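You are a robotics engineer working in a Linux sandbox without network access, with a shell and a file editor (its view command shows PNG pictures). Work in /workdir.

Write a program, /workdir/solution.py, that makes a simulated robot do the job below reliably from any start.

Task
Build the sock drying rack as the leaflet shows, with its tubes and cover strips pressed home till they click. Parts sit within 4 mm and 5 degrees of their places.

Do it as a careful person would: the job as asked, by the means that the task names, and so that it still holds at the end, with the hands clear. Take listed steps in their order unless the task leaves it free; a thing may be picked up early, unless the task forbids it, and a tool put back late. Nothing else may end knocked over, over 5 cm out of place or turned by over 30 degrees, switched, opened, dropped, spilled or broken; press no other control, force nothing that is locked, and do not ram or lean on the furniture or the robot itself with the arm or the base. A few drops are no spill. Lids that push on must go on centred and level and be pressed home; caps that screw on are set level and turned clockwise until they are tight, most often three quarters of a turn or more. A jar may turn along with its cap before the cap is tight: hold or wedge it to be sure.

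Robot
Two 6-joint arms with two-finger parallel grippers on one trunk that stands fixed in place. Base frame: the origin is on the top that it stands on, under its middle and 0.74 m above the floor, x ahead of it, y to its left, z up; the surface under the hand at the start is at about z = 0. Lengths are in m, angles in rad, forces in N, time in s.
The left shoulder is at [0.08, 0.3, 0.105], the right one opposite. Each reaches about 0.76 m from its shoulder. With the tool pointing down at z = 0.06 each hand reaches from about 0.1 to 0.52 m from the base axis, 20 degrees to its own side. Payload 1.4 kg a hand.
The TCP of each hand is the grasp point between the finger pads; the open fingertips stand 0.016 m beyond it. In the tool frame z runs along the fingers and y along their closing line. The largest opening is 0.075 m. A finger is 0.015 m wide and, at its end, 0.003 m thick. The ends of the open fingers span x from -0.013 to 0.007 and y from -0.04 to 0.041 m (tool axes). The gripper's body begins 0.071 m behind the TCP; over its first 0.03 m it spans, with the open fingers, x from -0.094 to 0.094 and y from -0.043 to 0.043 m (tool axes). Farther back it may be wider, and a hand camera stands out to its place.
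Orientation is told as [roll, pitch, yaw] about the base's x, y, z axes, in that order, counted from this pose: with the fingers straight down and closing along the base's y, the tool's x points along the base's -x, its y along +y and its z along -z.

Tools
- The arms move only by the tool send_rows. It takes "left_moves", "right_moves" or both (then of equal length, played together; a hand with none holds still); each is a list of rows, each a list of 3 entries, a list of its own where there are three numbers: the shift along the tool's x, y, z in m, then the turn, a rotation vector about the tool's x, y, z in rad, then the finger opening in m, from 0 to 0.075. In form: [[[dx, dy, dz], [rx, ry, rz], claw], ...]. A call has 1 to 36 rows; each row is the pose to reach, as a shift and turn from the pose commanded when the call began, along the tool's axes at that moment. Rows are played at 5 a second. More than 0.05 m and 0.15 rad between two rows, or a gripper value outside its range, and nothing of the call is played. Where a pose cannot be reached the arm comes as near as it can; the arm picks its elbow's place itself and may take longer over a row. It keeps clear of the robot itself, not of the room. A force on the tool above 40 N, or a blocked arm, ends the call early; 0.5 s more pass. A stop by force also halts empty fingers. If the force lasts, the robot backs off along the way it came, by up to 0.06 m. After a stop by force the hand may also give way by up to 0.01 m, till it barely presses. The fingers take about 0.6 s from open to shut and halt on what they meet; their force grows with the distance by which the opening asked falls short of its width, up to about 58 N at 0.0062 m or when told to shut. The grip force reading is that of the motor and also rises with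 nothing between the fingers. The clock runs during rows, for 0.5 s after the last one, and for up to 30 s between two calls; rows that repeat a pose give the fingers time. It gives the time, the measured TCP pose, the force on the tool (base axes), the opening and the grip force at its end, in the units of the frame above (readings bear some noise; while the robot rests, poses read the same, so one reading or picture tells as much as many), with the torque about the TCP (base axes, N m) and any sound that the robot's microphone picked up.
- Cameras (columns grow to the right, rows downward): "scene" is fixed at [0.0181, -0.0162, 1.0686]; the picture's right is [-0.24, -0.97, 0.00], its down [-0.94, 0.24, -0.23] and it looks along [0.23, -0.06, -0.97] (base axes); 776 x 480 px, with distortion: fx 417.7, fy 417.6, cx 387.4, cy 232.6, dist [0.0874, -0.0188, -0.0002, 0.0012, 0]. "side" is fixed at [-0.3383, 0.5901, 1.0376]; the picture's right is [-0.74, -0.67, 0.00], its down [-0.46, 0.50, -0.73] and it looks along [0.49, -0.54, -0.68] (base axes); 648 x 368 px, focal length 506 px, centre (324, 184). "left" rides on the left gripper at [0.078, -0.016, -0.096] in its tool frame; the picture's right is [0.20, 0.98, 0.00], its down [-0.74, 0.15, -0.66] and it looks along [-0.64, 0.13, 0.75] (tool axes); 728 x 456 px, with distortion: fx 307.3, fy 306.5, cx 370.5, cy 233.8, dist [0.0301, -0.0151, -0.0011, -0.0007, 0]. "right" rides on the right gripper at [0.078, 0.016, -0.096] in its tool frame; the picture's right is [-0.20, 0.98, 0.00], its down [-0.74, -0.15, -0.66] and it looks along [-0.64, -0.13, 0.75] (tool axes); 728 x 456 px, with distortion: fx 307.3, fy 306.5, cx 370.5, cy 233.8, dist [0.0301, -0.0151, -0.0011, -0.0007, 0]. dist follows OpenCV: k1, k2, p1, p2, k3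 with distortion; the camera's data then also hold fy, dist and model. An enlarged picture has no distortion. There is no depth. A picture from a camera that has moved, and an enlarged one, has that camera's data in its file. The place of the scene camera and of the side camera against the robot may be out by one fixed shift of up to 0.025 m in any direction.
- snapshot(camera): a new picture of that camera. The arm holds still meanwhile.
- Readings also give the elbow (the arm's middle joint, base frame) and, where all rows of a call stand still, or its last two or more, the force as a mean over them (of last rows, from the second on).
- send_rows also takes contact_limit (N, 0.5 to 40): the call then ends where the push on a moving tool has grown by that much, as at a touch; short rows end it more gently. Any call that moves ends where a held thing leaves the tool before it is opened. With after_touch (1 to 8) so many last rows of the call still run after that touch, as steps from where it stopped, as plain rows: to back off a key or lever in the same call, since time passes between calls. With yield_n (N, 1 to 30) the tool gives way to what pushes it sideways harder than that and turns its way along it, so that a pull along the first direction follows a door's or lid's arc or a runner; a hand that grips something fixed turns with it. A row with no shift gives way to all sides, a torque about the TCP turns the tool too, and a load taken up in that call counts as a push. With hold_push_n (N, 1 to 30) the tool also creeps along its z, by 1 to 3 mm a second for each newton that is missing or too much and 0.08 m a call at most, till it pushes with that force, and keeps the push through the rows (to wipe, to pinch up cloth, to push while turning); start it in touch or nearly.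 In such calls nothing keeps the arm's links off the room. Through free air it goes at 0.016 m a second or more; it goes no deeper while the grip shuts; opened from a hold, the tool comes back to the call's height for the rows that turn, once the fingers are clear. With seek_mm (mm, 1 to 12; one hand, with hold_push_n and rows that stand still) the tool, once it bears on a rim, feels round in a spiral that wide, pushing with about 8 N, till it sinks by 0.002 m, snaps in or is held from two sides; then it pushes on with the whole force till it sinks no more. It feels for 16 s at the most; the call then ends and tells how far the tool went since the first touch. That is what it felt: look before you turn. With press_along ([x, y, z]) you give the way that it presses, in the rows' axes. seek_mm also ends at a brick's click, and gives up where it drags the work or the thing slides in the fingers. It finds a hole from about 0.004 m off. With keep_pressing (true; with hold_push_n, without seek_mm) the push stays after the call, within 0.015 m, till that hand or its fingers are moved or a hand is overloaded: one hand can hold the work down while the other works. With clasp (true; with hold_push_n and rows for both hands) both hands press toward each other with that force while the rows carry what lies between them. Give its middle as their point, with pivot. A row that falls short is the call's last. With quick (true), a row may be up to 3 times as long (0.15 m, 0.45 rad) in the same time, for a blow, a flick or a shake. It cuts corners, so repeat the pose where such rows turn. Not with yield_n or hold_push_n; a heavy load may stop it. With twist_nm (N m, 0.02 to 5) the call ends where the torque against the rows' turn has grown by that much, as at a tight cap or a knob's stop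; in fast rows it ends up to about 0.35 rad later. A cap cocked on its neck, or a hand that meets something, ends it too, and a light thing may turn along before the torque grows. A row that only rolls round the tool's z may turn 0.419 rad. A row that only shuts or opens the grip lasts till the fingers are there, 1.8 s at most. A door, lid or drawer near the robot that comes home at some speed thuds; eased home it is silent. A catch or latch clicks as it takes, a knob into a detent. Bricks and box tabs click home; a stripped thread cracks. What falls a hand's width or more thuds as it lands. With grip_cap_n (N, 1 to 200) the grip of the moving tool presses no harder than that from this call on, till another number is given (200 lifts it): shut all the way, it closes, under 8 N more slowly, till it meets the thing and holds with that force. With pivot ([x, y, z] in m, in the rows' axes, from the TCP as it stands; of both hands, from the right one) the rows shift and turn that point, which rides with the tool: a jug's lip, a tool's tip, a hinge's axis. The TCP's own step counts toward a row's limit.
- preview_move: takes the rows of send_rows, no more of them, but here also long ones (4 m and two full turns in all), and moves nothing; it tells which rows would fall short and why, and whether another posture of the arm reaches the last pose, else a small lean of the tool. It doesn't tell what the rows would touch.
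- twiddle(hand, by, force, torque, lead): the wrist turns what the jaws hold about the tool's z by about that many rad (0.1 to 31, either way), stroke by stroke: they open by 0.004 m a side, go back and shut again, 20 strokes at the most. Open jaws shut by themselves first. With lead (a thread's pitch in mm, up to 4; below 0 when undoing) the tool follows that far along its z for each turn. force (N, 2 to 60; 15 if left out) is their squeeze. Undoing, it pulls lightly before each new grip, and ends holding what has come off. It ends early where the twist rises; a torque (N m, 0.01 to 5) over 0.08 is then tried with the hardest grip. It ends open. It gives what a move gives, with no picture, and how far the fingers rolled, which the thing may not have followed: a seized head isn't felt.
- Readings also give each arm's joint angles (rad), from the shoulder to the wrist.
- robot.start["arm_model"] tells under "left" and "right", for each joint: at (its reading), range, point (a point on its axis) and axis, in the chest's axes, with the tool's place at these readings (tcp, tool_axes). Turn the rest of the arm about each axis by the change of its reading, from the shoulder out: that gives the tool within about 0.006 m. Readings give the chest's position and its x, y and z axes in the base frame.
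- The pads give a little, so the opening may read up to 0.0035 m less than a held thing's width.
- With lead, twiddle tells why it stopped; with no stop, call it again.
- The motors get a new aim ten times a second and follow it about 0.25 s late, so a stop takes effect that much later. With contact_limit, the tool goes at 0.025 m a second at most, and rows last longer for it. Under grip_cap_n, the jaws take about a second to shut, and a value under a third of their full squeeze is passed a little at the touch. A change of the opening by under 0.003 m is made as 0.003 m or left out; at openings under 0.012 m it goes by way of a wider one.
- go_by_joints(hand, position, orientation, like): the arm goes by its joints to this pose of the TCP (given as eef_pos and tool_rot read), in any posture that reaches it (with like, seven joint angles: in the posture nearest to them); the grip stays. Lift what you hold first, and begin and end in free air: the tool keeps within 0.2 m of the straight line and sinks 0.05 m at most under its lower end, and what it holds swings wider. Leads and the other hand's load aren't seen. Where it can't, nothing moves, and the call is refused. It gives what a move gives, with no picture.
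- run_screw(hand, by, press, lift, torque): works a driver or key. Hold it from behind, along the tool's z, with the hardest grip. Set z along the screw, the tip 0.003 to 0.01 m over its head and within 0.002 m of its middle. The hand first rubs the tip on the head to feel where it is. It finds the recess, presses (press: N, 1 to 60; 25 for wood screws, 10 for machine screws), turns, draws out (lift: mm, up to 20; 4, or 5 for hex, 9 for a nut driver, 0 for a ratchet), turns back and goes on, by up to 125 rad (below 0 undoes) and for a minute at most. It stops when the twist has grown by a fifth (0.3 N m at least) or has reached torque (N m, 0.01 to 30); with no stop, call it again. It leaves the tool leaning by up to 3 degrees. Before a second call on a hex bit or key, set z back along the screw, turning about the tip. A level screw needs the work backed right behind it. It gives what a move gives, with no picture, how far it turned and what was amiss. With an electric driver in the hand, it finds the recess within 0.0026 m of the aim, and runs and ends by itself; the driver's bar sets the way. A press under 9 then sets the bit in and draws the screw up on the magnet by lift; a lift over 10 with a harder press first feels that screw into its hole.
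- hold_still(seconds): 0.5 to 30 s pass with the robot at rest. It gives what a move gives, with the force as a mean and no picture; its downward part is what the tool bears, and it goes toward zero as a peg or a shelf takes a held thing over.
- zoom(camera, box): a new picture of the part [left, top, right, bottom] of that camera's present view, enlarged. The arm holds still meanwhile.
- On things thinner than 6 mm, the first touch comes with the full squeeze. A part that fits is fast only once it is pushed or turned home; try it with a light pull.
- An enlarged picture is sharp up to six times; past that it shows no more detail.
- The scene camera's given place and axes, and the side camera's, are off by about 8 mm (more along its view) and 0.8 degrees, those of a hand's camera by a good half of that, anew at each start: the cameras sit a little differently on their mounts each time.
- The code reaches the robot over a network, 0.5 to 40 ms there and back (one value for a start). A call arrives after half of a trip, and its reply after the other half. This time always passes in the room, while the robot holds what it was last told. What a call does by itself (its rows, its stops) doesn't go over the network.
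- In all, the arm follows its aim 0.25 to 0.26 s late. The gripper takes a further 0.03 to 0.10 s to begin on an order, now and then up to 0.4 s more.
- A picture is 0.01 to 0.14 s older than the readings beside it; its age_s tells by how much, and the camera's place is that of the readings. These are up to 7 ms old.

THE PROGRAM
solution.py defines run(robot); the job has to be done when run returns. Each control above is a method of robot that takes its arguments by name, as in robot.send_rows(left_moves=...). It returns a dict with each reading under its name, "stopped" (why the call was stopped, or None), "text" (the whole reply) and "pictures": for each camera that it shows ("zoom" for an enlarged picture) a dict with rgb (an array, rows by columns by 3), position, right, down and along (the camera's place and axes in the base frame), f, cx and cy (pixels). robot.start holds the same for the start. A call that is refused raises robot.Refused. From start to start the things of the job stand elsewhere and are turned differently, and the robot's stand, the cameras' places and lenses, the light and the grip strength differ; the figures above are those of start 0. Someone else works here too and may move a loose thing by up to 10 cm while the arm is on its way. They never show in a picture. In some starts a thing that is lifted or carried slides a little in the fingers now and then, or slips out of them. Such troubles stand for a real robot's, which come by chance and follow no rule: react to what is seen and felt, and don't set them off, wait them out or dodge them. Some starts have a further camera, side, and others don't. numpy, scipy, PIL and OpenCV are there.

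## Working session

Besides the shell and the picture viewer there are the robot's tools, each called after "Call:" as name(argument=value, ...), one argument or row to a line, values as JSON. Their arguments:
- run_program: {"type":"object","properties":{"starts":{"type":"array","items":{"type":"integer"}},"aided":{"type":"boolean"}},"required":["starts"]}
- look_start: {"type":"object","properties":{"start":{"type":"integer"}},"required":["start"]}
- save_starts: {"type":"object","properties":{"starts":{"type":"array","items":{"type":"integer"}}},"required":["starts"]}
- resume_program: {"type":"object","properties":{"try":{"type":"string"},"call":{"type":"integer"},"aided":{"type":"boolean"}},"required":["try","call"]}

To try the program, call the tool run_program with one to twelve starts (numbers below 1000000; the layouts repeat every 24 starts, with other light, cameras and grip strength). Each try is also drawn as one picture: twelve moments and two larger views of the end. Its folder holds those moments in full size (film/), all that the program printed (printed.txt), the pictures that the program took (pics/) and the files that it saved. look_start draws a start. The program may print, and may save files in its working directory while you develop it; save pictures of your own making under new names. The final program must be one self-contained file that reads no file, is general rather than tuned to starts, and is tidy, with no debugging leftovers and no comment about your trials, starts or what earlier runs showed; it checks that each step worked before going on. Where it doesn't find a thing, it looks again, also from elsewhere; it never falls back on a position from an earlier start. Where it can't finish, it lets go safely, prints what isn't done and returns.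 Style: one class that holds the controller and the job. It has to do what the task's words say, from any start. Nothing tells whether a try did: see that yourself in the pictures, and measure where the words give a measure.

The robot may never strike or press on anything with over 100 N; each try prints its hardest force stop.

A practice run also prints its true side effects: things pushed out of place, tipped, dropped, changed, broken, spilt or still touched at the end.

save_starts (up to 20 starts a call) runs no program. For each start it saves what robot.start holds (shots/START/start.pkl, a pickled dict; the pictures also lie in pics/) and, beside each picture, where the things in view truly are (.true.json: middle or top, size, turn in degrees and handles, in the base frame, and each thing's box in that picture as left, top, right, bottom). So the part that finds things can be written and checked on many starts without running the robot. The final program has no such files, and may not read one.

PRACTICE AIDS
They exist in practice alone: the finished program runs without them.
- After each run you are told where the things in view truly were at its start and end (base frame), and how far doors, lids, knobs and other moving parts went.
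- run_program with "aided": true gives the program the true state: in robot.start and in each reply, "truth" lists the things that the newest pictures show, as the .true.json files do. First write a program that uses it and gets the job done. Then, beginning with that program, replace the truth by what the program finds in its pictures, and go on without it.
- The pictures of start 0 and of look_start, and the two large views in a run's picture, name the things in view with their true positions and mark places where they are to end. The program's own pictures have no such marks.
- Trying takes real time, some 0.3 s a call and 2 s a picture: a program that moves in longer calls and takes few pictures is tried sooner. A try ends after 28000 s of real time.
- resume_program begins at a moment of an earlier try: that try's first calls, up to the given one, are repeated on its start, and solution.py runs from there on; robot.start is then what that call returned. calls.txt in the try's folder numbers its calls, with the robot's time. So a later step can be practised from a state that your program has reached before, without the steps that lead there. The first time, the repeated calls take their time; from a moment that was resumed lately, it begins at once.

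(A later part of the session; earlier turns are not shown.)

Call:
run_program(
  starts=[9000,7203,7205,7206,7209,7210,7211,7212,7214,7215,7219,7220],
  aided=true,
)

```text
start 9000: the program ran to its end; ended at 1877 s after 1094 calls; force stops 0; side effects: none; picture: runs/061_start9000/film.png
truly, at the start (base frame, m): rack base middle [0.306, -0.188, 0.017], turned -178.0 degrees; notched rail middle [0.338, -0.447, 0.024], turned -7.0 degrees; notched rail middle [0.4, -0.47, 0.024], turned 0.0 degrees; drying rod middle [0.132, 0.109, 0.023], turned -103.0 degrees; drying rod middle [0.165, 0.101, 0.023], turned -103.0 degrees; drying rod middle [0.198, 0.094, 0.023], turned -103.0 degrees; drying rod middle [0.231, 0.086, 0.023], turned -103.0 degrees; drying rod middle [0.264, 0.079, 0.023], turned -103.0 degrees; drying rod middle [0.298, 0.071, 0.023], turned -103.0 degrees; upright tube middle [0.476, -0.413, 0.085], turned -95.0 degrees; upright tube middle [0.471, -0.473, 0.085], turned -95.0 degrees; upright tube middle [0.466, -0.533, 0.085], turned -95.0 degrees; upright tube middle [0.461, -0.593, 0.085], turned -95.0 degrees; cover strip middle [0.118, -0.434, 0.005], turned -92.0 degrees; cover strip middle [0.271, -0.458, 0.005], turned 5.0 degrees; small hanger middle [0.447, 0.525, 0.005], turned -90.0 degrees
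truly, at the end (base frame, m): rack base middle [0.307, -0.188, 0.017], turned -177.0 degrees; notched rail middle [0.418, -0.183, 0.174], turned 3.0 degrees; notched rail middle [0.195, -0.193, 0.174], turned -178.0 degrees; drying rod middle [0.303, -0.138, 0.183], turned 2.0 degrees; drying rod middle [0.304, -0.104, 0.183], turned 2.0 degrees; drying rod middle [0.308, -0.206, 0.183], turned -178.0 degrees; drying rod middle [0.306, -0.172, 0.183], turned -177.0 degrees; drying rod middle [0.31, -0.239, 0.183], turned -177.0 degrees; drying rod middle [0.312, -0.274, 0.183], turned -177.0 degrees; upright tube middle [0.198, -0.269, 0.086], turned -76.0 degrees; upright tube middle [0.191, -0.117, 0.086], turned 10.0 degrees; upright tube middle [0.422, -0.259, 0.086], turned -147.0 degrees; upright tube middle [0.415, -0.107, 0.086], turned -14.0 degrees; cover strip middle [0.418, -0.183, 0.194], turned 2.0 degrees; cover strip middle [0.195, -0.193, 0.194], turned -177.0 degrees
the rail has slipped out of the fingers
the rail or its seat is not where it should be
the rail is no longer where it was
the strip has slipped out of the fingers
the strip is no longer where it was
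the strip is no longer where it was
the strip is no longer where it was
the strip has slipped out of the fingers
real 2914 cpu 234 {'send_rows': (525, 1793), 'snapshotscene': (37, 59), 'zoomscene': (297, 463), 'snapshotleft': (32, 47), 'snapshotright': (99, 173), 'zoomleft': (66, 84), 'hold_still': (3, 3), 'go_by_joints': (15, 12), 'zoomright': (20, 14)}

start 7203: the program ran to its end; ended at 1474 s after 798 calls; force stops 0; side effects: none; picture: runs/061_start7203/film.png
truly, at the start (base frame, m): rack base middle [0.25, -0.168, 0.017], turned -78.0 degrees; notched rail middle [0.349, -0.5, 0.024], turned 4.0 degrees; notched rail middle [0.4, -0.47, 0.024], turned 0.0 degrees; drying rod middle [0.255, 0.163, 0.023], turned -81.0 degrees; drying rod middle [0.289, 0.168, 0.023], turned -81.0 degrees; drying rod middle [0.322, 0.174, 0.023], turned -81.0 degrees; drying rod middle [0.356, 0.179, 0.023], turned -81.0 degrees; drying rod middle [0.389, 0.185, 0.023], turned -81.0 degrees; drying rod middle [0.423, 0.19, 0.023], turned -81.0 degrees; upright tube middle [0.487, -0.368, 0.085], turned -93.0 degrees; upright tube middle [0.484, -0.427, 0.085], turned -93.0 degrees; upright tube middle [0.482, -0.487, 0.085], turned -93.0 degrees; upright tube middle [0.479, -0.547, 0.085], turned -93.0 degrees; cover strip middle [0.145, -0.523, 0.005], turned -56.0 degrees; cover strip middle [0.291, -0.45, 0.005], turned 4.0 degrees; rod rest middle [0.34, 0.177, 0.013], turned -81.0 degrees
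truly, at the end (base frame, m): rack base middle [0.25, -0.168, 0.017], turned -78.0 degrees; notched rail middle [0.226, -0.058, 0.174], turned 102.0 degrees; notched rail middle [0.272, -0.278, 0.174], turned 102.0 degrees; drying rod middle [0.233, -0.172, 0.183], turned -78.0 degrees; drying rod middle [0.266, -0.164, 0.183], turned -78.0 degrees; drying rod middle [0.199, -0.178, 0.183], turned -78.0 degrees; drying rod middle [0.299, -0.159, 0.183], turned -78.0 degrees; drying rod middle [0.333, -0.151, 0.183], turned -78.0 degrees; drying rod middle [0.167, -0.187, 0.183], turned -78.0 degrees; upright tube middle [0.198, -0.294, 0.086], turned -79.0 degrees; upright tube middle [0.347, -0.263, 0.086], turned -34.0 degrees; upright tube middle [0.301, -0.043, 0.086], turned -90.0 degrees; upright tube middle [0.152, -0.074, 0.086], turned 97.0 degrees; cover strip middle [0.272, -0.278, 0.194], turned 102.0 degrees; cover strip middle [0.226, -0.058, 0.194], turned 102.0 degrees
the rail has slipped out of the fingers
the strip has slipped out of the fingers
the strip is no longer where it was
the strip has slipped out of the fingers
real 2277 cpu 131 {'send_rows': (428, 1479), 'snapshotscene': (26, 46), 'zoomscene': (173, 290), 'snapshotleft': (20, 47), 'snapshotright': (83, 145), 'zoomleft': (53, 81), 'hold_still': (3, 3), 'go_by_joints': (7, 6), 'zoomright': (5, 9)}

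start 7205: the program ran to its end; ended at 1457 s after 797 calls; force stops 0; side effects: none; picture: runs/061_start7205/film.png
truly, at the start (base frame, m): rack base middle [0.28, -0.192, 0.017], turned -102.0 degrees; notched rail middle [0.446, -0.163, 0.024], turned 0.0 degrees; notched rail middle [0.355, -0.505, 0.024], turned -180.0 degrees; drying rod middle [0.213, 0.182, 0.023], turned -110.0 degrees; drying rod middle [0.245, 0.171, 0.023], turned -110.0 degrees; drying rod middle [0.277, 0.16, 0.023], turned -110.0 degrees; drying rod middle [0.31, 0.148, 0.023], turned -110.0 degrees; drying rod middle [0.342, 0.137, 0.023], turned -110.0 degrees; drying rod middle [0.374, 0.126, 0.023], turned -110.0 degrees; upright tube middle [0.488, -0.384, 0.085], turned -95.0 degrees; upright tube middle [0.483, -0.444, 0.085], turned -95.0 degrees; upright tube middle [0.478, -0.504, 0.085], turned -95.0 degrees; upright tube middle [0.473, -0.563, 0.085], turned -95.0 degrees; cover strip middle [0.133, -0.495, 0.005], turned -167.0 degrees; cover strip middle [0.254, -0.474, 0.005], turned -4.0 degrees; rod rest middle [0.294, 0.154, 0.013], turned -110.0 degrees
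truly, at the end (base frame, m): rack base middle [0.28, -0.192, 0.017], turned -102.0 degrees; notched rail middle [0.303, -0.083, 0.174], turned -102.0 degrees; notched rail middle [0.257, -0.302, 0.174], turned -102.0 degrees; drying rod middle [0.23, -0.184, 0.183], turned -102.0 degrees; drying rod middle [0.196, -0.176, 0.183], turned -102.0 degrees; drying rod middle [0.263, -0.19, 0.183], turned -102.0 degrees; drying rod middle [0.297, -0.196, 0.183], turned -102.0 degrees; drying rod middle [0.33, -0.202, 0.183], turned -102.0 degrees; drying rod middle [0.363, -0.21, 0.183], turned -102.0 degrees; upright tube middle [0.183, -0.287, 0.086], turned -113.0 degrees; upright tube middle [0.228, -0.067, 0.086], turned 17.0 degrees; upright tube middle [0.332, -0.317, 0.086], turned -152.0 degrees; upright tube middle [0.377, -0.098, 0.086], turned -9.0 degrees; cover strip middle [0.303, -0.083, 0.194], turned 78.0 degrees; cover strip middle [0.257, -0.302, 0.194], turned 78.0 degrees
the rail has slipped out of the fingers
the strip has slipped out of the fingers
the strip has slipped out of the fingers
real 2168 cpu 135 {'send_rows': (437, 1387), 'snapshotscene': (25, 53), 'zoomscene': (157, 253), 'snapshotleft': (8, 28), 'snapshotright': (96, 175), 'zoomleft': (65, 90), 'hold_still': (3, 3), 'go_by_joints': (6, 8)}

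start 7206: the program ran to its end; ended at 1958 s after 1000 calls; force stops 0; side effects: none; picture: runs/061_start7206/film.png
truly, at the start (base frame, m): rack base middle [0.343, -0.128, 0.017], turned -84.0 degrees; notched rail middle [0.307, -0.474, 0.024], turned 154.0 degrees; notched rail middle [0.401, -0.427, 0.024], turned 2.0 degrees; drying rod middle [0.272, 0.22, 0.023], turned -87.0 degrees; drying rod middle [0.306, 0.222, 0.023], turned -87.0 degrees; drying rod middle [0.34, 0.223, 0.023], turned -87.0 degrees; drying rod middle [0.374, 0.225, 0.023], turned -87.0 degrees; drying rod middle [0.408, 0.227, 0.023], turned -87.0 degrees; drying rod middle [0.442, 0.229, 0.023], turned -87.0 degrees; upright tube middle [0.484, -0.369, 0.085], turned -94.0 degrees; upright tube middle [0.479, -0.429, 0.085], turned -94.0 degrees; upright tube middle [0.474, -0.489, 0.085], turned -94.0 degrees; upright tube middle [0.47, -0.548, 0.085], turned -94.0 degrees; cover strip middle [0.21, -0.42, 0.005], turned 0.0 degrees; cover strip middle [0.141, -0.274, 0.005], turned 176.0 degrees; rod rest middle [0.358, 0.224, 0.013], turned -87.0 degrees
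truly, at the end (base frame, m): rack base middle [0.343, -0.129, 0.017], turned -84.0 degrees; notched rail middle [0.331, -0.017, 0.174], turned -84.0 degrees; notched rail middle [0.355, -0.24, 0.174], turned 96.0 degrees; drying rod middle [0.292, -0.134, 0.183], turned -84.0 degrees; drying rod middle [0.427, -0.118, 0.183], turned -84.0 degrees; drying rod middle [0.326, -0.131, 0.183], turned -84.0 degrees; drying rod middle [0.36, -0.127, 0.183], turned -84.0 degrees; drying rod middle [0.394, -0.123, 0.183], turned -84.0 degrees; drying rod middle [0.259, -0.138, 0.183], turned 96.0 degrees; upright tube middle [0.28, -0.248, 0.086], turned 0.0 degrees; upright tube middle [0.255, -0.026, 0.086], turned -100.0 degrees; upright tube middle [0.431, -0.231, 0.086], turned -30.0 degrees; upright tube middle [0.406, -0.009, 0.086], turned -5.0 degrees; cover strip middle [0.355, -0.24, 0.194], turned 96.0 degrees; cover strip middle [0.331, -0.017, 0.194], turned 96.0 degrees
the rail has slipped out of the fingers
the strip has slipped out of the fingers
the strip has slipped out of the fingers
the strip does not click
the strip does not click
real 2995 cpu 171 {'send_rows': (569, 2115), 'snapshotscene': (30, 51), 'zoomscene': (192, 292), 'snapshotleft': (37, 79), 'snapshotright': (87, 146), 'zoomleft': (49, 61), 'hold_still': (3, 3), 'go_by_joints': (9, 7), 'zoomright': (24, 31)}

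start 7209: the program ran to its end; ended at 1583 s after 852 calls; force stops 0; side effects: none; picture: runs/061_start7209/film.png
truly, at the start (base frame, m): rack base middle [0.236, 0.003, 0.017], turned 168.0 degrees; notched rail middle [0.336, -0.309, 0.024], turned 9.0 degrees; notched rail middle [0.398, -0.286, 0.024], turned 0.0 degrees; drying rod middle [0.252, 0.317, 0.023], turned -59.0 degrees; drying rod middle [0.281, 0.335, 0.023], turned -59.0 degrees; drying rod middle [0.31, 0.352, 0.023], turned -59.0 degrees; drying rod middle [0.339, 0.37, 0.023], turned -59.0 degrees; drying rod middle [0.368, 0.388, 0.023], turned -59.0 degrees; drying rod middle [0.397, 0.405, 0.023], turned -59.0 degrees; upright tube middle [0.466, -0.234, 0.085], turned -93.0 degrees; upright tube middle [0.475, -0.298, 0.085], turned -85.0 degrees; upright tube middle [0.481, -0.357, 0.085], turned -85.0 degrees; upright tube middle [0.486, -0.417, 0.085], turned -85.0 degrees; cover strip middle [0.155, -0.335, 0.005], turned -177.0 degrees; cover strip middle [0.249, -0.258, 0.005], turned -14.0 degrees; rod rest middle [0.325, 0.362, 0.013], turned -59.0 degrees
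truly, at the end (base frame, m): rack base middle [0.236, 0.003, 0.017], turned 168.0 degrees; notched rail middle [0.127, 0.026, 0.174], turned 168.0 degrees; notched rail middle [0.346, -0.02, 0.174], turned -12.0 degrees; drying rod middle [0.255, 0.086, 0.183], turned -12.0 degrees; drying rod middle [0.241, 0.02, 0.183], turned -12.0 degrees; drying rod middle [0.235, -0.014, 0.183], turned -12.0 degrees; drying rod middle [0.22, -0.08, 0.183], turned -12.0 degrees; drying rod middle [0.25, 0.053, 0.183], turned -12.0 degrees; drying rod middle [0.226, -0.046, 0.183], turned 168.0 degrees; upright tube middle [0.143, 0.101, 0.086], turned 108.0 degrees; upright tube middle [0.362, 0.053, 0.086], turned 7.0 degrees; upright tube middle [0.33, -0.095, 0.086], turned -3.0 degrees; upright tube middle [0.111, -0.047, 0.086], turned 35.0 degrees; cover strip middle [0.127, 0.026, 0.194], turned 168.0 degrees; cover strip middle [0.346, -0.02, 0.194], turned -12.0 degrees
stopped in row 6 (right hand): the held thing left the tool; the commanded pose is now the measured one
the strip has slipped out of the fingers
the strip has slipped out of the fingers
stopped in row 6 (right hand): the held thing left the tool; the commanded pose is now the measured one
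real 2399 cpu 166 {'send_rows': (456, 1562), 'snapshotscene': (28, 57), 'zoomscene': (175, 272), 'snapshotleft': (44, 84), 'snapshotright': (66, 122), 'zoomleft': (40, 52), 'go_by_joints': (10, 8), 'hold_still': (4, 4), 'zoomright': (29, 35)}

start 7210: the program ran to its end; ended at 1480 s after 787 calls; force stops 0; side effects: none; picture: runs/061_start7210/film.png
truly, at the start (base frame, m): rack base middle [0.243, -0.343, 0.017], turned -91.0 degrees; notched rail middle [0.055, -0.646, 0.024], turned -8.0 degrees; notched rail middle [0.276, -0.751, 0.024], turned -177.0 degrees; drying rod middle [0.221, 0.005, 0.023], turned -95.0 degrees; drying rod middle [0.254, 0.002, 0.023], turned -95.0 degrees; drying rod middle [0.288, -0.001, 0.023], turned -95.0 degrees; drying rod middle [0.322, -0.004, 0.023], turned -95.0 degrees; drying rod middle [0.356, -0.007, 0.023], turned -95.0 degrees; drying rod middle [0.39, -0.01, 0.023], turned -95.0 degrees; upright tube middle [0.408, -0.585, 0.085], turned -67.0 degrees; upright tube middle [0.431, -0.64, 0.085], turned -67.0 degrees; upright tube middle [0.455, -0.695, 0.085], turned -67.0 degrees; upright tube middle [0.478, -0.751, 0.085], turned -67.0 degrees; cover strip middle [0.123, -0.619, 0.005], turned -7.0 degrees; cover strip middle [0.223, -0.615, 0.005], turned 5.0 degrees; small hanger middle [0.397, 0.375, 0.005], turned -90.0 degrees
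truly, at the end (base frame, m): rack base middle [0.243, -0.343, 0.017], turned -91.0 degrees; notched rail middle [0.241, -0.455, 0.174], turned 89.0 degrees; notched rail middle [0.244, -0.231, 0.174], turned -91.0 degrees; drying rod middle [0.226, -0.343, 0.183], turned 89.0 degrees; drying rod middle [0.294, -0.341, 0.183], turned 89.0 degrees; drying rod middle [0.191, -0.343, 0.183], turned 89.0 degrees; drying rod middle [0.157, -0.342, 0.183], turned 89.0 degrees; drying rod middle [0.26, -0.344, 0.183], turned 89.0 degrees; drying rod middle [0.328, -0.343, 0.183], turned 89.0 degrees; upright tube middle [0.169, -0.23, 0.086], turned -41.0 degrees; upright tube middle [0.166, -0.454, 0.086], turned 173.0 degrees; upright tube middle [0.321, -0.232, 0.086], turned -103.0 degrees; upright tube middle [0.318, -0.456, 0.086], turned -113.0 degrees; cover strip middle [0.241, -0.455, 0.194], turned 89.0 degrees; cover strip middle [0.244, -0.231, 0.194], turned 89.0 degrees
the rail has slipped out of the fingers
the strip has slipped out of the fingers
the strip has slipped out of the fingers
real 2280 cpu 133 {'send_rows': (422, 1522), 'snapshotscene': (25, 47), 'zoomscene': (152, 215), 'snapshotleft': (8, 28), 'snapshotright': (101, 186), 'zoomleft': (70, 103), 'hold_still': (3, 3), 'go_by_joints': (6, 5)}

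start 7211: the program ran to its end; ended at 1560 s after 858 calls; force stops 0; side effects: none; picture: runs/061_start7211/film.png
truly, at the start (base frame, m): rack base middle [0.278, -0.225, 0.017], turned 177.0 degrees; notched rail middle [0.405, -0.771, 0.024], turned 115.0 degrees; notched rail middle [0.303, -0.578, 0.024], turned -4.0 degrees; drying rod middle [0.209, 0.059, 0.023], turned -79.0 degrees; drying rod middle [0.243, 0.065, 0.023], turned -79.0 degrees; drying rod middle [0.276, 0.072, 0.023], turned -79.0 degrees; drying rod middle [0.309, 0.078, 0.023], turned -79.0 degrees; drying rod middle [0.343, 0.085, 0.023], turned -79.0 degrees; drying rod middle [0.376, 0.092, 0.023], turned -79.0 degrees; upright tube middle [0.476, -0.481, 0.085], turned -98.0 degrees; upright tube middle [0.468, -0.54, 0.085], turned -98.0 degrees; upright tube middle [0.46, -0.6, 0.085], turned -98.0 degrees; upright tube middle [0.453, -0.659, 0.085], turned -98.0 degrees; cover strip middle [0.204, -0.575, 0.005], turned 2.0 degrees; cover strip middle [0.099, -0.535, 0.005], turned -146.0 degrees; small hanger middle [0.447, 0.425, 0.005], turned -90.0 degrees
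truly, at the end (base frame, m): rack base middle [0.279, -0.225, 0.017], turned 177.0 degrees; notched rail middle [0.39, -0.231, 0.174], turned 177.0 degrees; notched rail middle [0.167, -0.219, 0.174], turned 178.0 degrees; drying rod middle [0.28, -0.209, 0.183], turned 177.0 degrees; drying rod middle [0.281, -0.174, 0.183], turned 177.0 degrees; drying rod middle [0.28, -0.242, 0.183], turned 177.0 degrees; drying rod middle [0.281, -0.14, 0.183], turned -3.0 degrees; drying rod middle [0.275, -0.31, 0.183], turned 177.0 degrees; drying rod middle [0.277, -0.276, 0.183], turned 177.0 degrees; upright tube middle [0.163, -0.295, 0.086], turned -101.0 degrees; upright tube middle [0.387, -0.306, 0.086], turned -39.0 degrees; upright tube middle [0.394, -0.154, 0.086], turned -111.0 degrees; upright tube middle [0.171, -0.143, 0.086], turned -49.0 degrees; cover strip middle [0.39, -0.231, 0.194], turned 177.0 degrees; cover strip middle [0.167, -0.219, 0.194], turned -2.0 degrees
the rail has slipped out of the fingers
stopped in row 6 (right hand): the held thing left the tool; the commanded pose is now the measured one
the strip has slipped out of the fingers
the strip has slipped out of the fingers
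real 2343 cpu 151 {'send_rows': (445, 1496), 'snapshotscene': (27, 49), 'zoomscene': (192, 309), 'snapshotleft': (15, 43), 'snapshotright': (96, 153), 'zoomleft': (66, 88), 'hold_still': (4, 4), 'go_by_joints': (8, 9), 'zoomright': (5, 10)}

start 7212: the program ran to its end; ended at 696 s after 549 calls; force stops 0; side effects: none; picture: runs/061_start7212/film.png
truly, at the start (base frame, m): rack base middle [0.316, -0.335, 0.017], turned -88.0 degrees; notched rail middle [0.256, -0.635, 0.024], turned 180.0 degrees; notched rail middle [0.33, -0.661, 0.024], turned -9.0 degrees; drying rod middle [0.209, -0.033, 0.023], turned -74.0 degrees; drying rod middle [0.241, -0.024, 0.023], turned -74.0 degrees; drying rod middle [0.274, -0.014, 0.023], turned -74.0 degrees; drying rod middle [0.307, -0.005, 0.023], turned -74.0 degrees; drying rod middle [0.339, 0.005, 0.023], turned -74.0 degrees; drying rod middle [0.372, 0.014, 0.023], turned -74.0 degrees; upright tube middle [0.433, -0.559, 0.085], turned -95.0 degrees; upright tube middle [0.428, -0.619, 0.085], turned -95.0 degrees; upright tube middle [0.423, -0.679, 0.085], turned -95.0 degrees; upright tube middle [0.417, -0.738, 0.085], turned -95.0 degrees; cover strip middle [0.179, -0.608, 0.005], turned 161.0 degrees; cover strip middle [0.031, -0.512, 0.005], turned -14.0 degrees; small hanger middle [0.397, 0.375, 0.005], turned -90.0 degrees
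truly, at the end (base frame, m): rack base middle [0.316, -0.335, 0.017], turned -88.0 degrees; notched rail middle [0.256, -0.635, 0.024], turned 180.0 degrees; notched rail middle [0.33, -0.661, 0.024], turned -9.0 degrees; drying rod middle [0.209, -0.033, 0.023], turned -74.0 degrees; drying rod middle [0.241, -0.024, 0.023], turned -74.0 degrees; drying rod middle [0.274, -0.014, 0.023], turned -74.0 degrees; drying rod middle [0.307, -0.005, 0.023], turned -74.0 degrees; drying rod middle [0.339, 0.005, 0.023], turned -74.0 degrees; drying rod middle [0.372, 0.014, 0.023], turned -74.0 degrees; upright tube middle [0.388, -0.221, 0.086], turned 64.0 degrees; upright tube middle [0.428, -0.622, 0.085], turned -95.0 degrees; upright tube middle [0.173, -0.268, 0.021], turned 105.0 degrees; upright tube middle [0.395, -0.445, 0.086], turned -52.0 degrees; cover strip middle [0.179, -0.608, 0.005], turned 161.0 degrees; cover strip middle [0.031, -0.512, 0.005], turned -14.0 degrees
stopped in row 24 (right hand): the held thing left the tool; the commanded pose is now the measured one
the fingers missed the tube
the tube is no longer where it was
the tube is no longer where it was
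the tube is no longer where it was
the tube is no longer where it was
the fingers missed the tube
the fingers missed the tube
the fingers missed the tube
the fingers missed the tube
Not done: tube, tube, rail, rail, rod, rod, rod, rod, rod, rod, strip, strip
real 1482 cpu 120 {'send_rows': (163, 502), 'snapshotscene': (25, 63), 'zoomscene': (279, 606), 'snapshotleft': (11, 39), 'snapshotright': (27, 63), 'zoomleft': (27, 49), 'go_by_joints': (16, 11), 'hold_still': (1, 1)}

start 7214: the program ran to its end; ended at 1498 s after 804 calls; force stops 0; side effects: none; picture: runs/061_start7214/film.png
truly, at the start (base frame, m): rack base middle [0.291, -0.327, 0.017], turned 178.0 degrees; notched rail middle [0.07, -0.579, 0.024], turned 172.0 degrees; notched rail middle [0.344, -0.742, 0.024], turned 170.0 degrees; drying rod middle [0.235, -0.001, 0.023], turned -107.0 degrees; drying rod middle [0.268, -0.011, 0.023], turned -107.0 degrees; drying rod middle [0.3, -0.021, 0.023], turned -107.0 degrees; drying rod middle [0.333, -0.031, 0.023], turned -107.0 degrees; drying rod middle [0.365, -0.041, 0.023], turned -107.0 degrees; drying rod middle [0.398, -0.051, 0.023], turned -107.0 degrees; upright tube middle [0.481, -0.543, 0.085], turned -102.0 degrees; upright tube middle [0.468, -0.602, 0.085], turned -102.0 degrees; upright tube middle [0.455, -0.66, 0.085], turned -102.0 degrees; upright tube middle [0.442, -0.719, 0.085], turned -102.0 degrees; cover strip middle [0.187, -0.67, 0.005], turned -13.0 degrees; cover strip middle [0.26, -0.622, 0.005], turned 4.0 degrees; small hanger middle [0.447, 0.325, 0.005], turned -90.0 degrees
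truly, at the end (base frame, m): rack base middle [0.291, -0.326, 0.017], turned 178.0 degrees; notched rail middle [0.178, -0.323, 0.174], turned 178.0 degrees; notched rail middle [0.402, -0.33, 0.174], turned 178.0 degrees; drying rod middle [0.292, -0.241, 0.183], turned -2.0 degrees; drying rod middle [0.291, -0.309, 0.183], turned 178.0 degrees; drying rod middle [0.29, -0.343, 0.183], turned 178.0 degrees; drying rod middle [0.29, -0.377, 0.183], turned 178.0 degrees; drying rod middle [0.285, -0.412, 0.183], turned 178.0 degrees; drying rod middle [0.292, -0.275, 0.183], turned 178.0 degrees; upright tube middle [0.182, -0.247, 0.086], turned -99.0 degrees; upright tube middle [0.176, -0.398, 0.086], turned 157.0 degrees; upright tube middle [0.4, -0.406, 0.086], turned -158.0 degrees; upright tube middle [0.405, -0.255, 0.086], turned 9.0 degrees; cover strip middle [0.402, -0.33, 0.194], turned 178.0 degrees; cover strip middle [0.178, -0.323, 0.194], turned -2.0 degrees
the rail has slipped out of the fingers
the strip has slipped out of the fingers
the strip has slipped out of the fingers
real 2315 cpu 159 {'send_rows': (422, 1493), 'snapshotscene': (25, 43), 'zoomscene': (157, 247), 'snapshotleft': (14, 40), 'snapshotright': (100, 165), 'zoomleft': (71, 102), 'hold_still': (3, 3), 'go_by_joints': (8, 11), 'zoomright': (4, 7)}

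start 7215: the program ran to its end; ended at 1903 s after 998 calls; force stops 0; side effects: caddy hanger red was pushed out of place; picture: runs/061_start7215/film.png
truly, at the start (base frame, m): rack base middle [0.319, -0.31, 0.017], turned -80.0 degrees; notched rail middle [0.043, -0.546, 0.024], turned 26.0 degrees; notched rail middle [0.343, -0.722, 0.024], turned -173.0 degrees; drying rod middle [0.143, 0.021, 0.023], turned -84.0 degrees; drying rod middle [0.177, 0.025, 0.023], turned -84.0 degrees; drying rod middle [0.211, 0.028, 0.023], turned -84.0 degrees; drying rod middle [0.244, 0.032, 0.023], turned -84.0 degrees; drying rod middle [0.278, 0.036, 0.023], turned -84.0 degrees; drying rod middle [0.312, 0.039, 0.023], turned -84.0 degrees; upright tube middle [0.43, -0.559, 0.085], turned -91.0 degrees; upright tube middle [0.429, -0.619, 0.085], turned -91.0 degrees; upright tube middle [0.428, -0.679, 0.085], turned -91.0 degrees; upright tube middle [0.427, -0.739, 0.085], turned -91.0 degrees; cover strip middle [0.159, -0.667, 0.005], turned -2.0 degrees; cover strip middle [0.25, -0.647, 0.005], turned -20.0 degrees; small hanger middle [0.397, 0.375, 0.005], turned -90.0 degrees
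truly, at the end (base frame, m): rack base middle [0.319, -0.31, 0.017], turned -81.0 degrees; notched rail middle [0.337, -0.421, 0.174], turned 99.0 degrees; notched rail middle [0.301, -0.2, 0.174], turned -81.0 degrees; drying rod middle [0.369, -0.303, 0.183], turned -80.0 degrees; drying rod middle [0.302, -0.315, 0.183], turned 100.0 degrees; drying rod middle [0.336, -0.308, 0.183], turned 100.0 degrees; drying rod middle [0.269, -0.319, 0.183], turned -81.0 degrees; drying rod middle [0.403, -0.298, 0.183], turned 99.0 degrees; drying rod middle [0.236, -0.325, 0.183], turned 99.0 degrees; upright tube middle [0.376, -0.187, 0.086], turned 85.0 degrees; upright tube middle [0.226, -0.212, 0.086], turned -23.0 degrees; upright tube middle [0.263, -0.433, 0.086], turned -67.0 degrees; upright tube middle [0.413, -0.408, 0.086], turned -42.0 degrees; cover strip middle [0.337, -0.421, 0.194], turned 100.0 degrees; cover strip middle [0.301, -0.2, 0.194], turned 99.0 degrees
the rail has slipped out of the fingers
the strip has slipped out of the fingers
the strip does not click
the strip does not click
the strip has slipped out of the fingers
real 2912 cpu 145 {'send_rows': (574, 2111), 'snapshotscene': (30, 45), 'zoomscene': (184, 275), 'snapshotleft': (13, 31), 'snapshotright': (111, 175), 'zoomleft': (70, 89), 'hold_still': (3, 3), 'go_by_joints': (9, 8), 'zoomright': (4, 3)}

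start 7219: the program ran to its end; ended at 2025 s after 1156 calls; force stops 0; side effects: none; picture: runs/061_start7219/film.png
truly, at the start (base frame, m): rack base middle [0.319, -0.243, 0.017], turned 179.0 degrees; notched rail middle [0.32, -0.477, 0.024], turned 160.0 degrees; notched rail middle [0.4, -0.57, 0.024], turned 0.0 degrees; drying rod middle [0.161, 0.048, 0.023], turned -66.0 degrees; drying rod middle [0.192, 0.062, 0.023], turned -66.0 degrees; drying rod middle [0.223, 0.076, 0.023], turned -66.0 degrees; drying rod middle [0.254, 0.089, 0.023], turned -66.0 degrees; drying rod middle [0.285, 0.103, 0.023], turned -66.0 degrees; drying rod middle [0.316, 0.117, 0.023], turned -66.0 degrees; upright tube middle [0.468, -0.471, 0.085], turned -84.0 degrees; upright tube middle [0.475, -0.53, 0.085], turned -84.0 degrees; upright tube middle [0.481, -0.59, 0.085], turned -84.0 degrees; upright tube middle [0.488, -0.65, 0.085], turned -84.0 degrees; cover strip middle [0.203, -0.485, 0.005], turned -16.0 degrees; cover strip middle [0.109, -0.493, 0.005], turned 169.0 degrees; small hanger middle [0.447, 0.425, 0.005], turned -90.0 degrees
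truly, at the end (base frame, m): rack base middle [0.319, -0.243, 0.017], turned 179.0 degrees; notched rail middle [0.431, -0.246, 0.174], turned -1.0 degrees; notched rail middle [0.207, -0.241, 0.174], turned -1.0 degrees; drying rod middle [0.317, -0.329, 0.183], turned 179.0 degrees; drying rod middle [0.318, -0.227, 0.183], turned 179.0 degrees; drying rod middle [0.32, -0.192, 0.183], turned 179.0 degrees; drying rod middle [0.319, -0.158, 0.183], turned -1.0 degrees; drying rod middle [0.318, -0.294, 0.183], turned 179.0 degrees; drying rod middle [0.317, -0.26, 0.183], turned 179.0 degrees; upright tube middle [0.205, -0.317, 0.086], turned -26.0 degrees; upright tube middle [0.433, -0.17, 0.086], turned -121.0 degrees; upright tube middle [0.209, -0.165, 0.086], turned -52.0 degrees; upright tube middle [0.429, -0.322, 0.086], turned -37.0 degrees; cover strip middle [0.431, -0.246, 0.194], turned 179.0 degrees; cover strip middle [0.207, -0.241, 0.194], turned -1.0 degrees
the rail has slipped out of the fingers
the rail or its seat is not where it should be
the rail or its seat is not where it should be
the rail or its seat is not where it should be
the strip has slipped out of the fingers
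the strip has slipped out of the fingers
real 2991 cpu 210 {'send_rows': (572, 1913), 'snapshotscene': (34, 56), 'zoomscene': (316, 447), 'snapshotleft': (32, 50), 'snapshotright': (103, 167), 'zoomleft': (71, 89), 'hold_still': (3, 3), 'go_by_joints': (12, 10), 'zoomright': (13, 9)}

start 7220: the program ran to its end; ended at 1625 s after 866 calls; force stops 0; side effects: none; picture: runs/061_start7220/film.png
truly, at the start (base frame, m): rack base middle [0.202, 0.007, 0.017], turned 98.0 degrees; notched rail middle [0.323, -0.392, 0.024], turned -176.0 degrees; notched rail middle [0.399, -0.282, 0.024], turned -1.0 degrees; drying rod middle [0.279, 0.324, 0.023], turned -63.0 degrees; drying rod middle [0.309, 0.34, 0.023], turned -63.0 degrees; drying rod middle [0.339, 0.355, 0.023], turned -63.0 degrees; drying rod middle [0.37, 0.371, 0.023], turned -63.0 degrees; drying rod middle [0.4, 0.386, 0.023], turned -63.0 degrees; drying rod middle [0.43, 0.401, 0.023], turned -63.0 degrees; upright tube middle [0.475, -0.223, 0.085], turned -88.0 degrees; upright tube middle [0.477, -0.283, 0.085], turned -88.0 degrees; upright tube middle [0.479, -0.343, 0.085], turned -85.0 degrees; upright tube middle [0.482, -0.402, 0.085], turned -88.0 degrees; cover strip middle [0.154, -0.315, 0.005], turned 173.0 degrees; cover strip middle [0.258, -0.283, 0.005], turned -7.0 degrees; tube holder middle [0.479, -0.312, 0.016], turned -88.0 degrees
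truly, at the end (base frame, m): rack base middle [0.202, 0.007, 0.017], turned 98.0 degrees; notched rail middle [0.187, 0.118, 0.174], turned -83.0 degrees; notched rail middle [0.216, -0.104, 0.174], turned -82.0 degrees; drying rod middle [0.117, -0.004, 0.183], turned -82.0 degrees; drying rod middle [0.218, 0.009, 0.183], turned 98.0 degrees; drying rod middle [0.252, 0.013, 0.183], turned 98.0 degrees; drying rod middle [0.15, 0.0, 0.183], turned 98.0 degrees; drying rod middle [0.184, 0.004, 0.183], turned 98.0 degrees; drying rod middle [0.285, 0.018, 0.183], turned 98.0 degrees; upright tube middle [0.292, -0.094, 0.086], turned 17.0 degrees; upright tube middle [0.141, -0.114, 0.086], turned -74.0 degrees; upright tube middle [0.112, 0.108, 0.086], turned 134.0 degrees; upright tube middle [0.262, 0.128, 0.086], turned -91.0 degrees; cover strip middle [0.216, -0.104, 0.194], turned 98.0 degrees; cover strip middle [0.187, 0.118, 0.194], turned -83.0 degrees
the rail has slipped out of the fingers
the strip is no longer where it was
the strip has slipped out of the fingers
the strip has slipped out of the fingers
real 2404 cpu 164 {'send_rows': (458, 1596), 'snapshotscene': (28, 41), 'zoomscene': (179, 247), 'snapshotleft': (43, 81), 'snapshotright': (73, 132), 'zoomleft': (47, 64), 'hold_still': (3, 3), 'go_by_joints': (7, 8), 'zoomright': (28, 34)}
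```

```bash
cd /workdir; ./brief.sh 61 | grep "7212\|7215\|7219\|9000"
```

```text
061_start7212 53:r-tube*. 92:r-tube*. 137:r-tube <151 heard: thud> <152 stopped in row 24 (right hand): the held thing left the tool; the comm> <153 LOSE tube [ 254.  -438.2  176. ]> 183:r-tube <190 LOSE tube [ 193.2 -268.3   76.5]> <190 the fingers missed the tube > 222:r-tube <226 the tube is no longer where it was > 232:r-tube <236 the tube is no longer where it was > <243 LOSE tube [ 195.4 -270.4   75. ]> 268:r-tube <272 the tube is no longer where it was > 278:r-tube <282 the tube is no longer where it was > 288:l-tube <298 LOSE tube [ 198.6 -263.    77.9]> <298 the fingers missed the tube > 398:l-tube <406 LOSE tube [ 298.6 -217.2  197.1]> <406 the fingers missed the tube > 480:r-tube <486 LOSE tube [ 297.4 -191.5  195.3]> <486 the fingers missed the tube > 539:r-tube <545 LOSE tube [ 291.6 -151.4  196.5]> <545 the fingers missed the tube >
061_start7215 53:r-tube*. 95:r-tube*. 143:r-tube*. 184:r-tube*. 225:r-rail. 262:r-rail <272 DROP rail [ 324.3 -738.    57.6]> <274 the rail has slipped out of the fingers > <275 LOSE rail [ 323.1 -736.    59. ]> 303:r-rail. 347:r-rod. 391:r-rod. 435:r-rod. 479:r-rod. 523:r-rod. 571:r-rod. 617:r-strip <625 DROP strip [ 139.7 -682.5   46.6]> <627 the strip has slipped out of the fingers > <628 LOSE strip [ 140.  -681.7   49.2]> 640:r-strip. P <732 the strip does not click > P <784 the strip does not click > 788:r-strip <799 TURN right> <815 TURNED to left gap 0.0189 grasp [81.7  0.  17.3]> laid 844:r-strip <844 wide 46>. P* 909:r-strip <917 DROP strip [ 232.3 -662.5   38.3]> <919 the strip has slipped out of the fingers > <920 LOSE strip [ 231.9 -662.1   42.1]> 937:r-strip. P*
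061_start7219 56:r-tube*. 103:r-tube*. 153:r-tube*. 196:r-tube*. 236:r-rail. 276:r-rail <286 DROP rail [ 401.1 -588.3   58.8]> <288 the rail has slipped out of the fingers > <289 LOSE rail [ 400.8 -588.2   60.9]> 329:r-rail laid 365:r-rail <398 the rail or its seat is not where it should be > <409 LOSE rail [ 268.2 -589.2   20.2]> 442:r-rail laid 479:l-rail <513 the rail or its seat is not where it should be > <525 LOSE rail [454.5 147.   20.5]> 558:l-rail <558 wide 70> <592 the rail or its seat is not where it should be > <604 LOSE rail [417.  -92.4  18.6]> 646:r-rail laid 685:l-rail nw. 719:l-rod. 759:r-rod. 804:r-rod. 843:r-rod. 890:r-rod. 931:r-rod. 975:r-strip <982 DROP strip [ 204.6 -503.9   47.3]> <984 the strip has slipped out of the fingers > <985 LOSE strip [ 204.1 -502.6   48.8]> 997:r-strip. P* 1059:r-strip <1069 DROP strip [ 113.3 -513.5   30.2]> <1071 the strip has slipped out of the fingers > <1072 LOSE strip [ 113.1 -513.    31.6]> 1089:r-strip. P*
061_start9000 63:r-tube*. 116:r-tube*. 162:r-tube*. 211:r-tube*. 258:r-rail <266 DROP rail [ 341.6 -438.    56. ]> <268 the rail has slipped out of the fingers > <269 LOSE rail [ 340.8 -437.1   59.9]> 292:r-rail <292 wide 50>. <338 LOSE rail [ 369.5 -444.4   11.8]> <339 LOSE strip [ 271.  -448.7    5. ]> 371:r-rail <410 the rail or its seat is not where it should be > <419 LOSE rail [ 413.2 -176.2  169.7]> 467:r-rail <471 the rail is no longer where it was > 475:r-rail. 518:l-rod. 558:l-rod. 600:l-rod. 642:l-rod. 683:r-rod. 729:r-rod. 774:r-strip <782 DROP strip [ 113.5 -508.2   30.9]> <784 the strip has slipped out of the fingers > <785 LOSE strip [ 113.1 -507.5   32.9]> 798:r-strip. P* 862:r-strip <867 the strip is no longer where it was > 872:r-strip <877 the strip is no longer where it was > <883 LOSE strip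 [ 211.4 -392.9    5. ]> 906:r-strip <906 wide 46> <910 the strip is no longer where it was > 918:r-strip <929 DROP strip [  43.6 -440.2   31.2]> <931 the strip has slipped out of the fingers > <932 LOSE strip [  42.1 -438.8   34.2]> 966:r-strip <966 wide 58> laid 1004:r-strip M. P*
```

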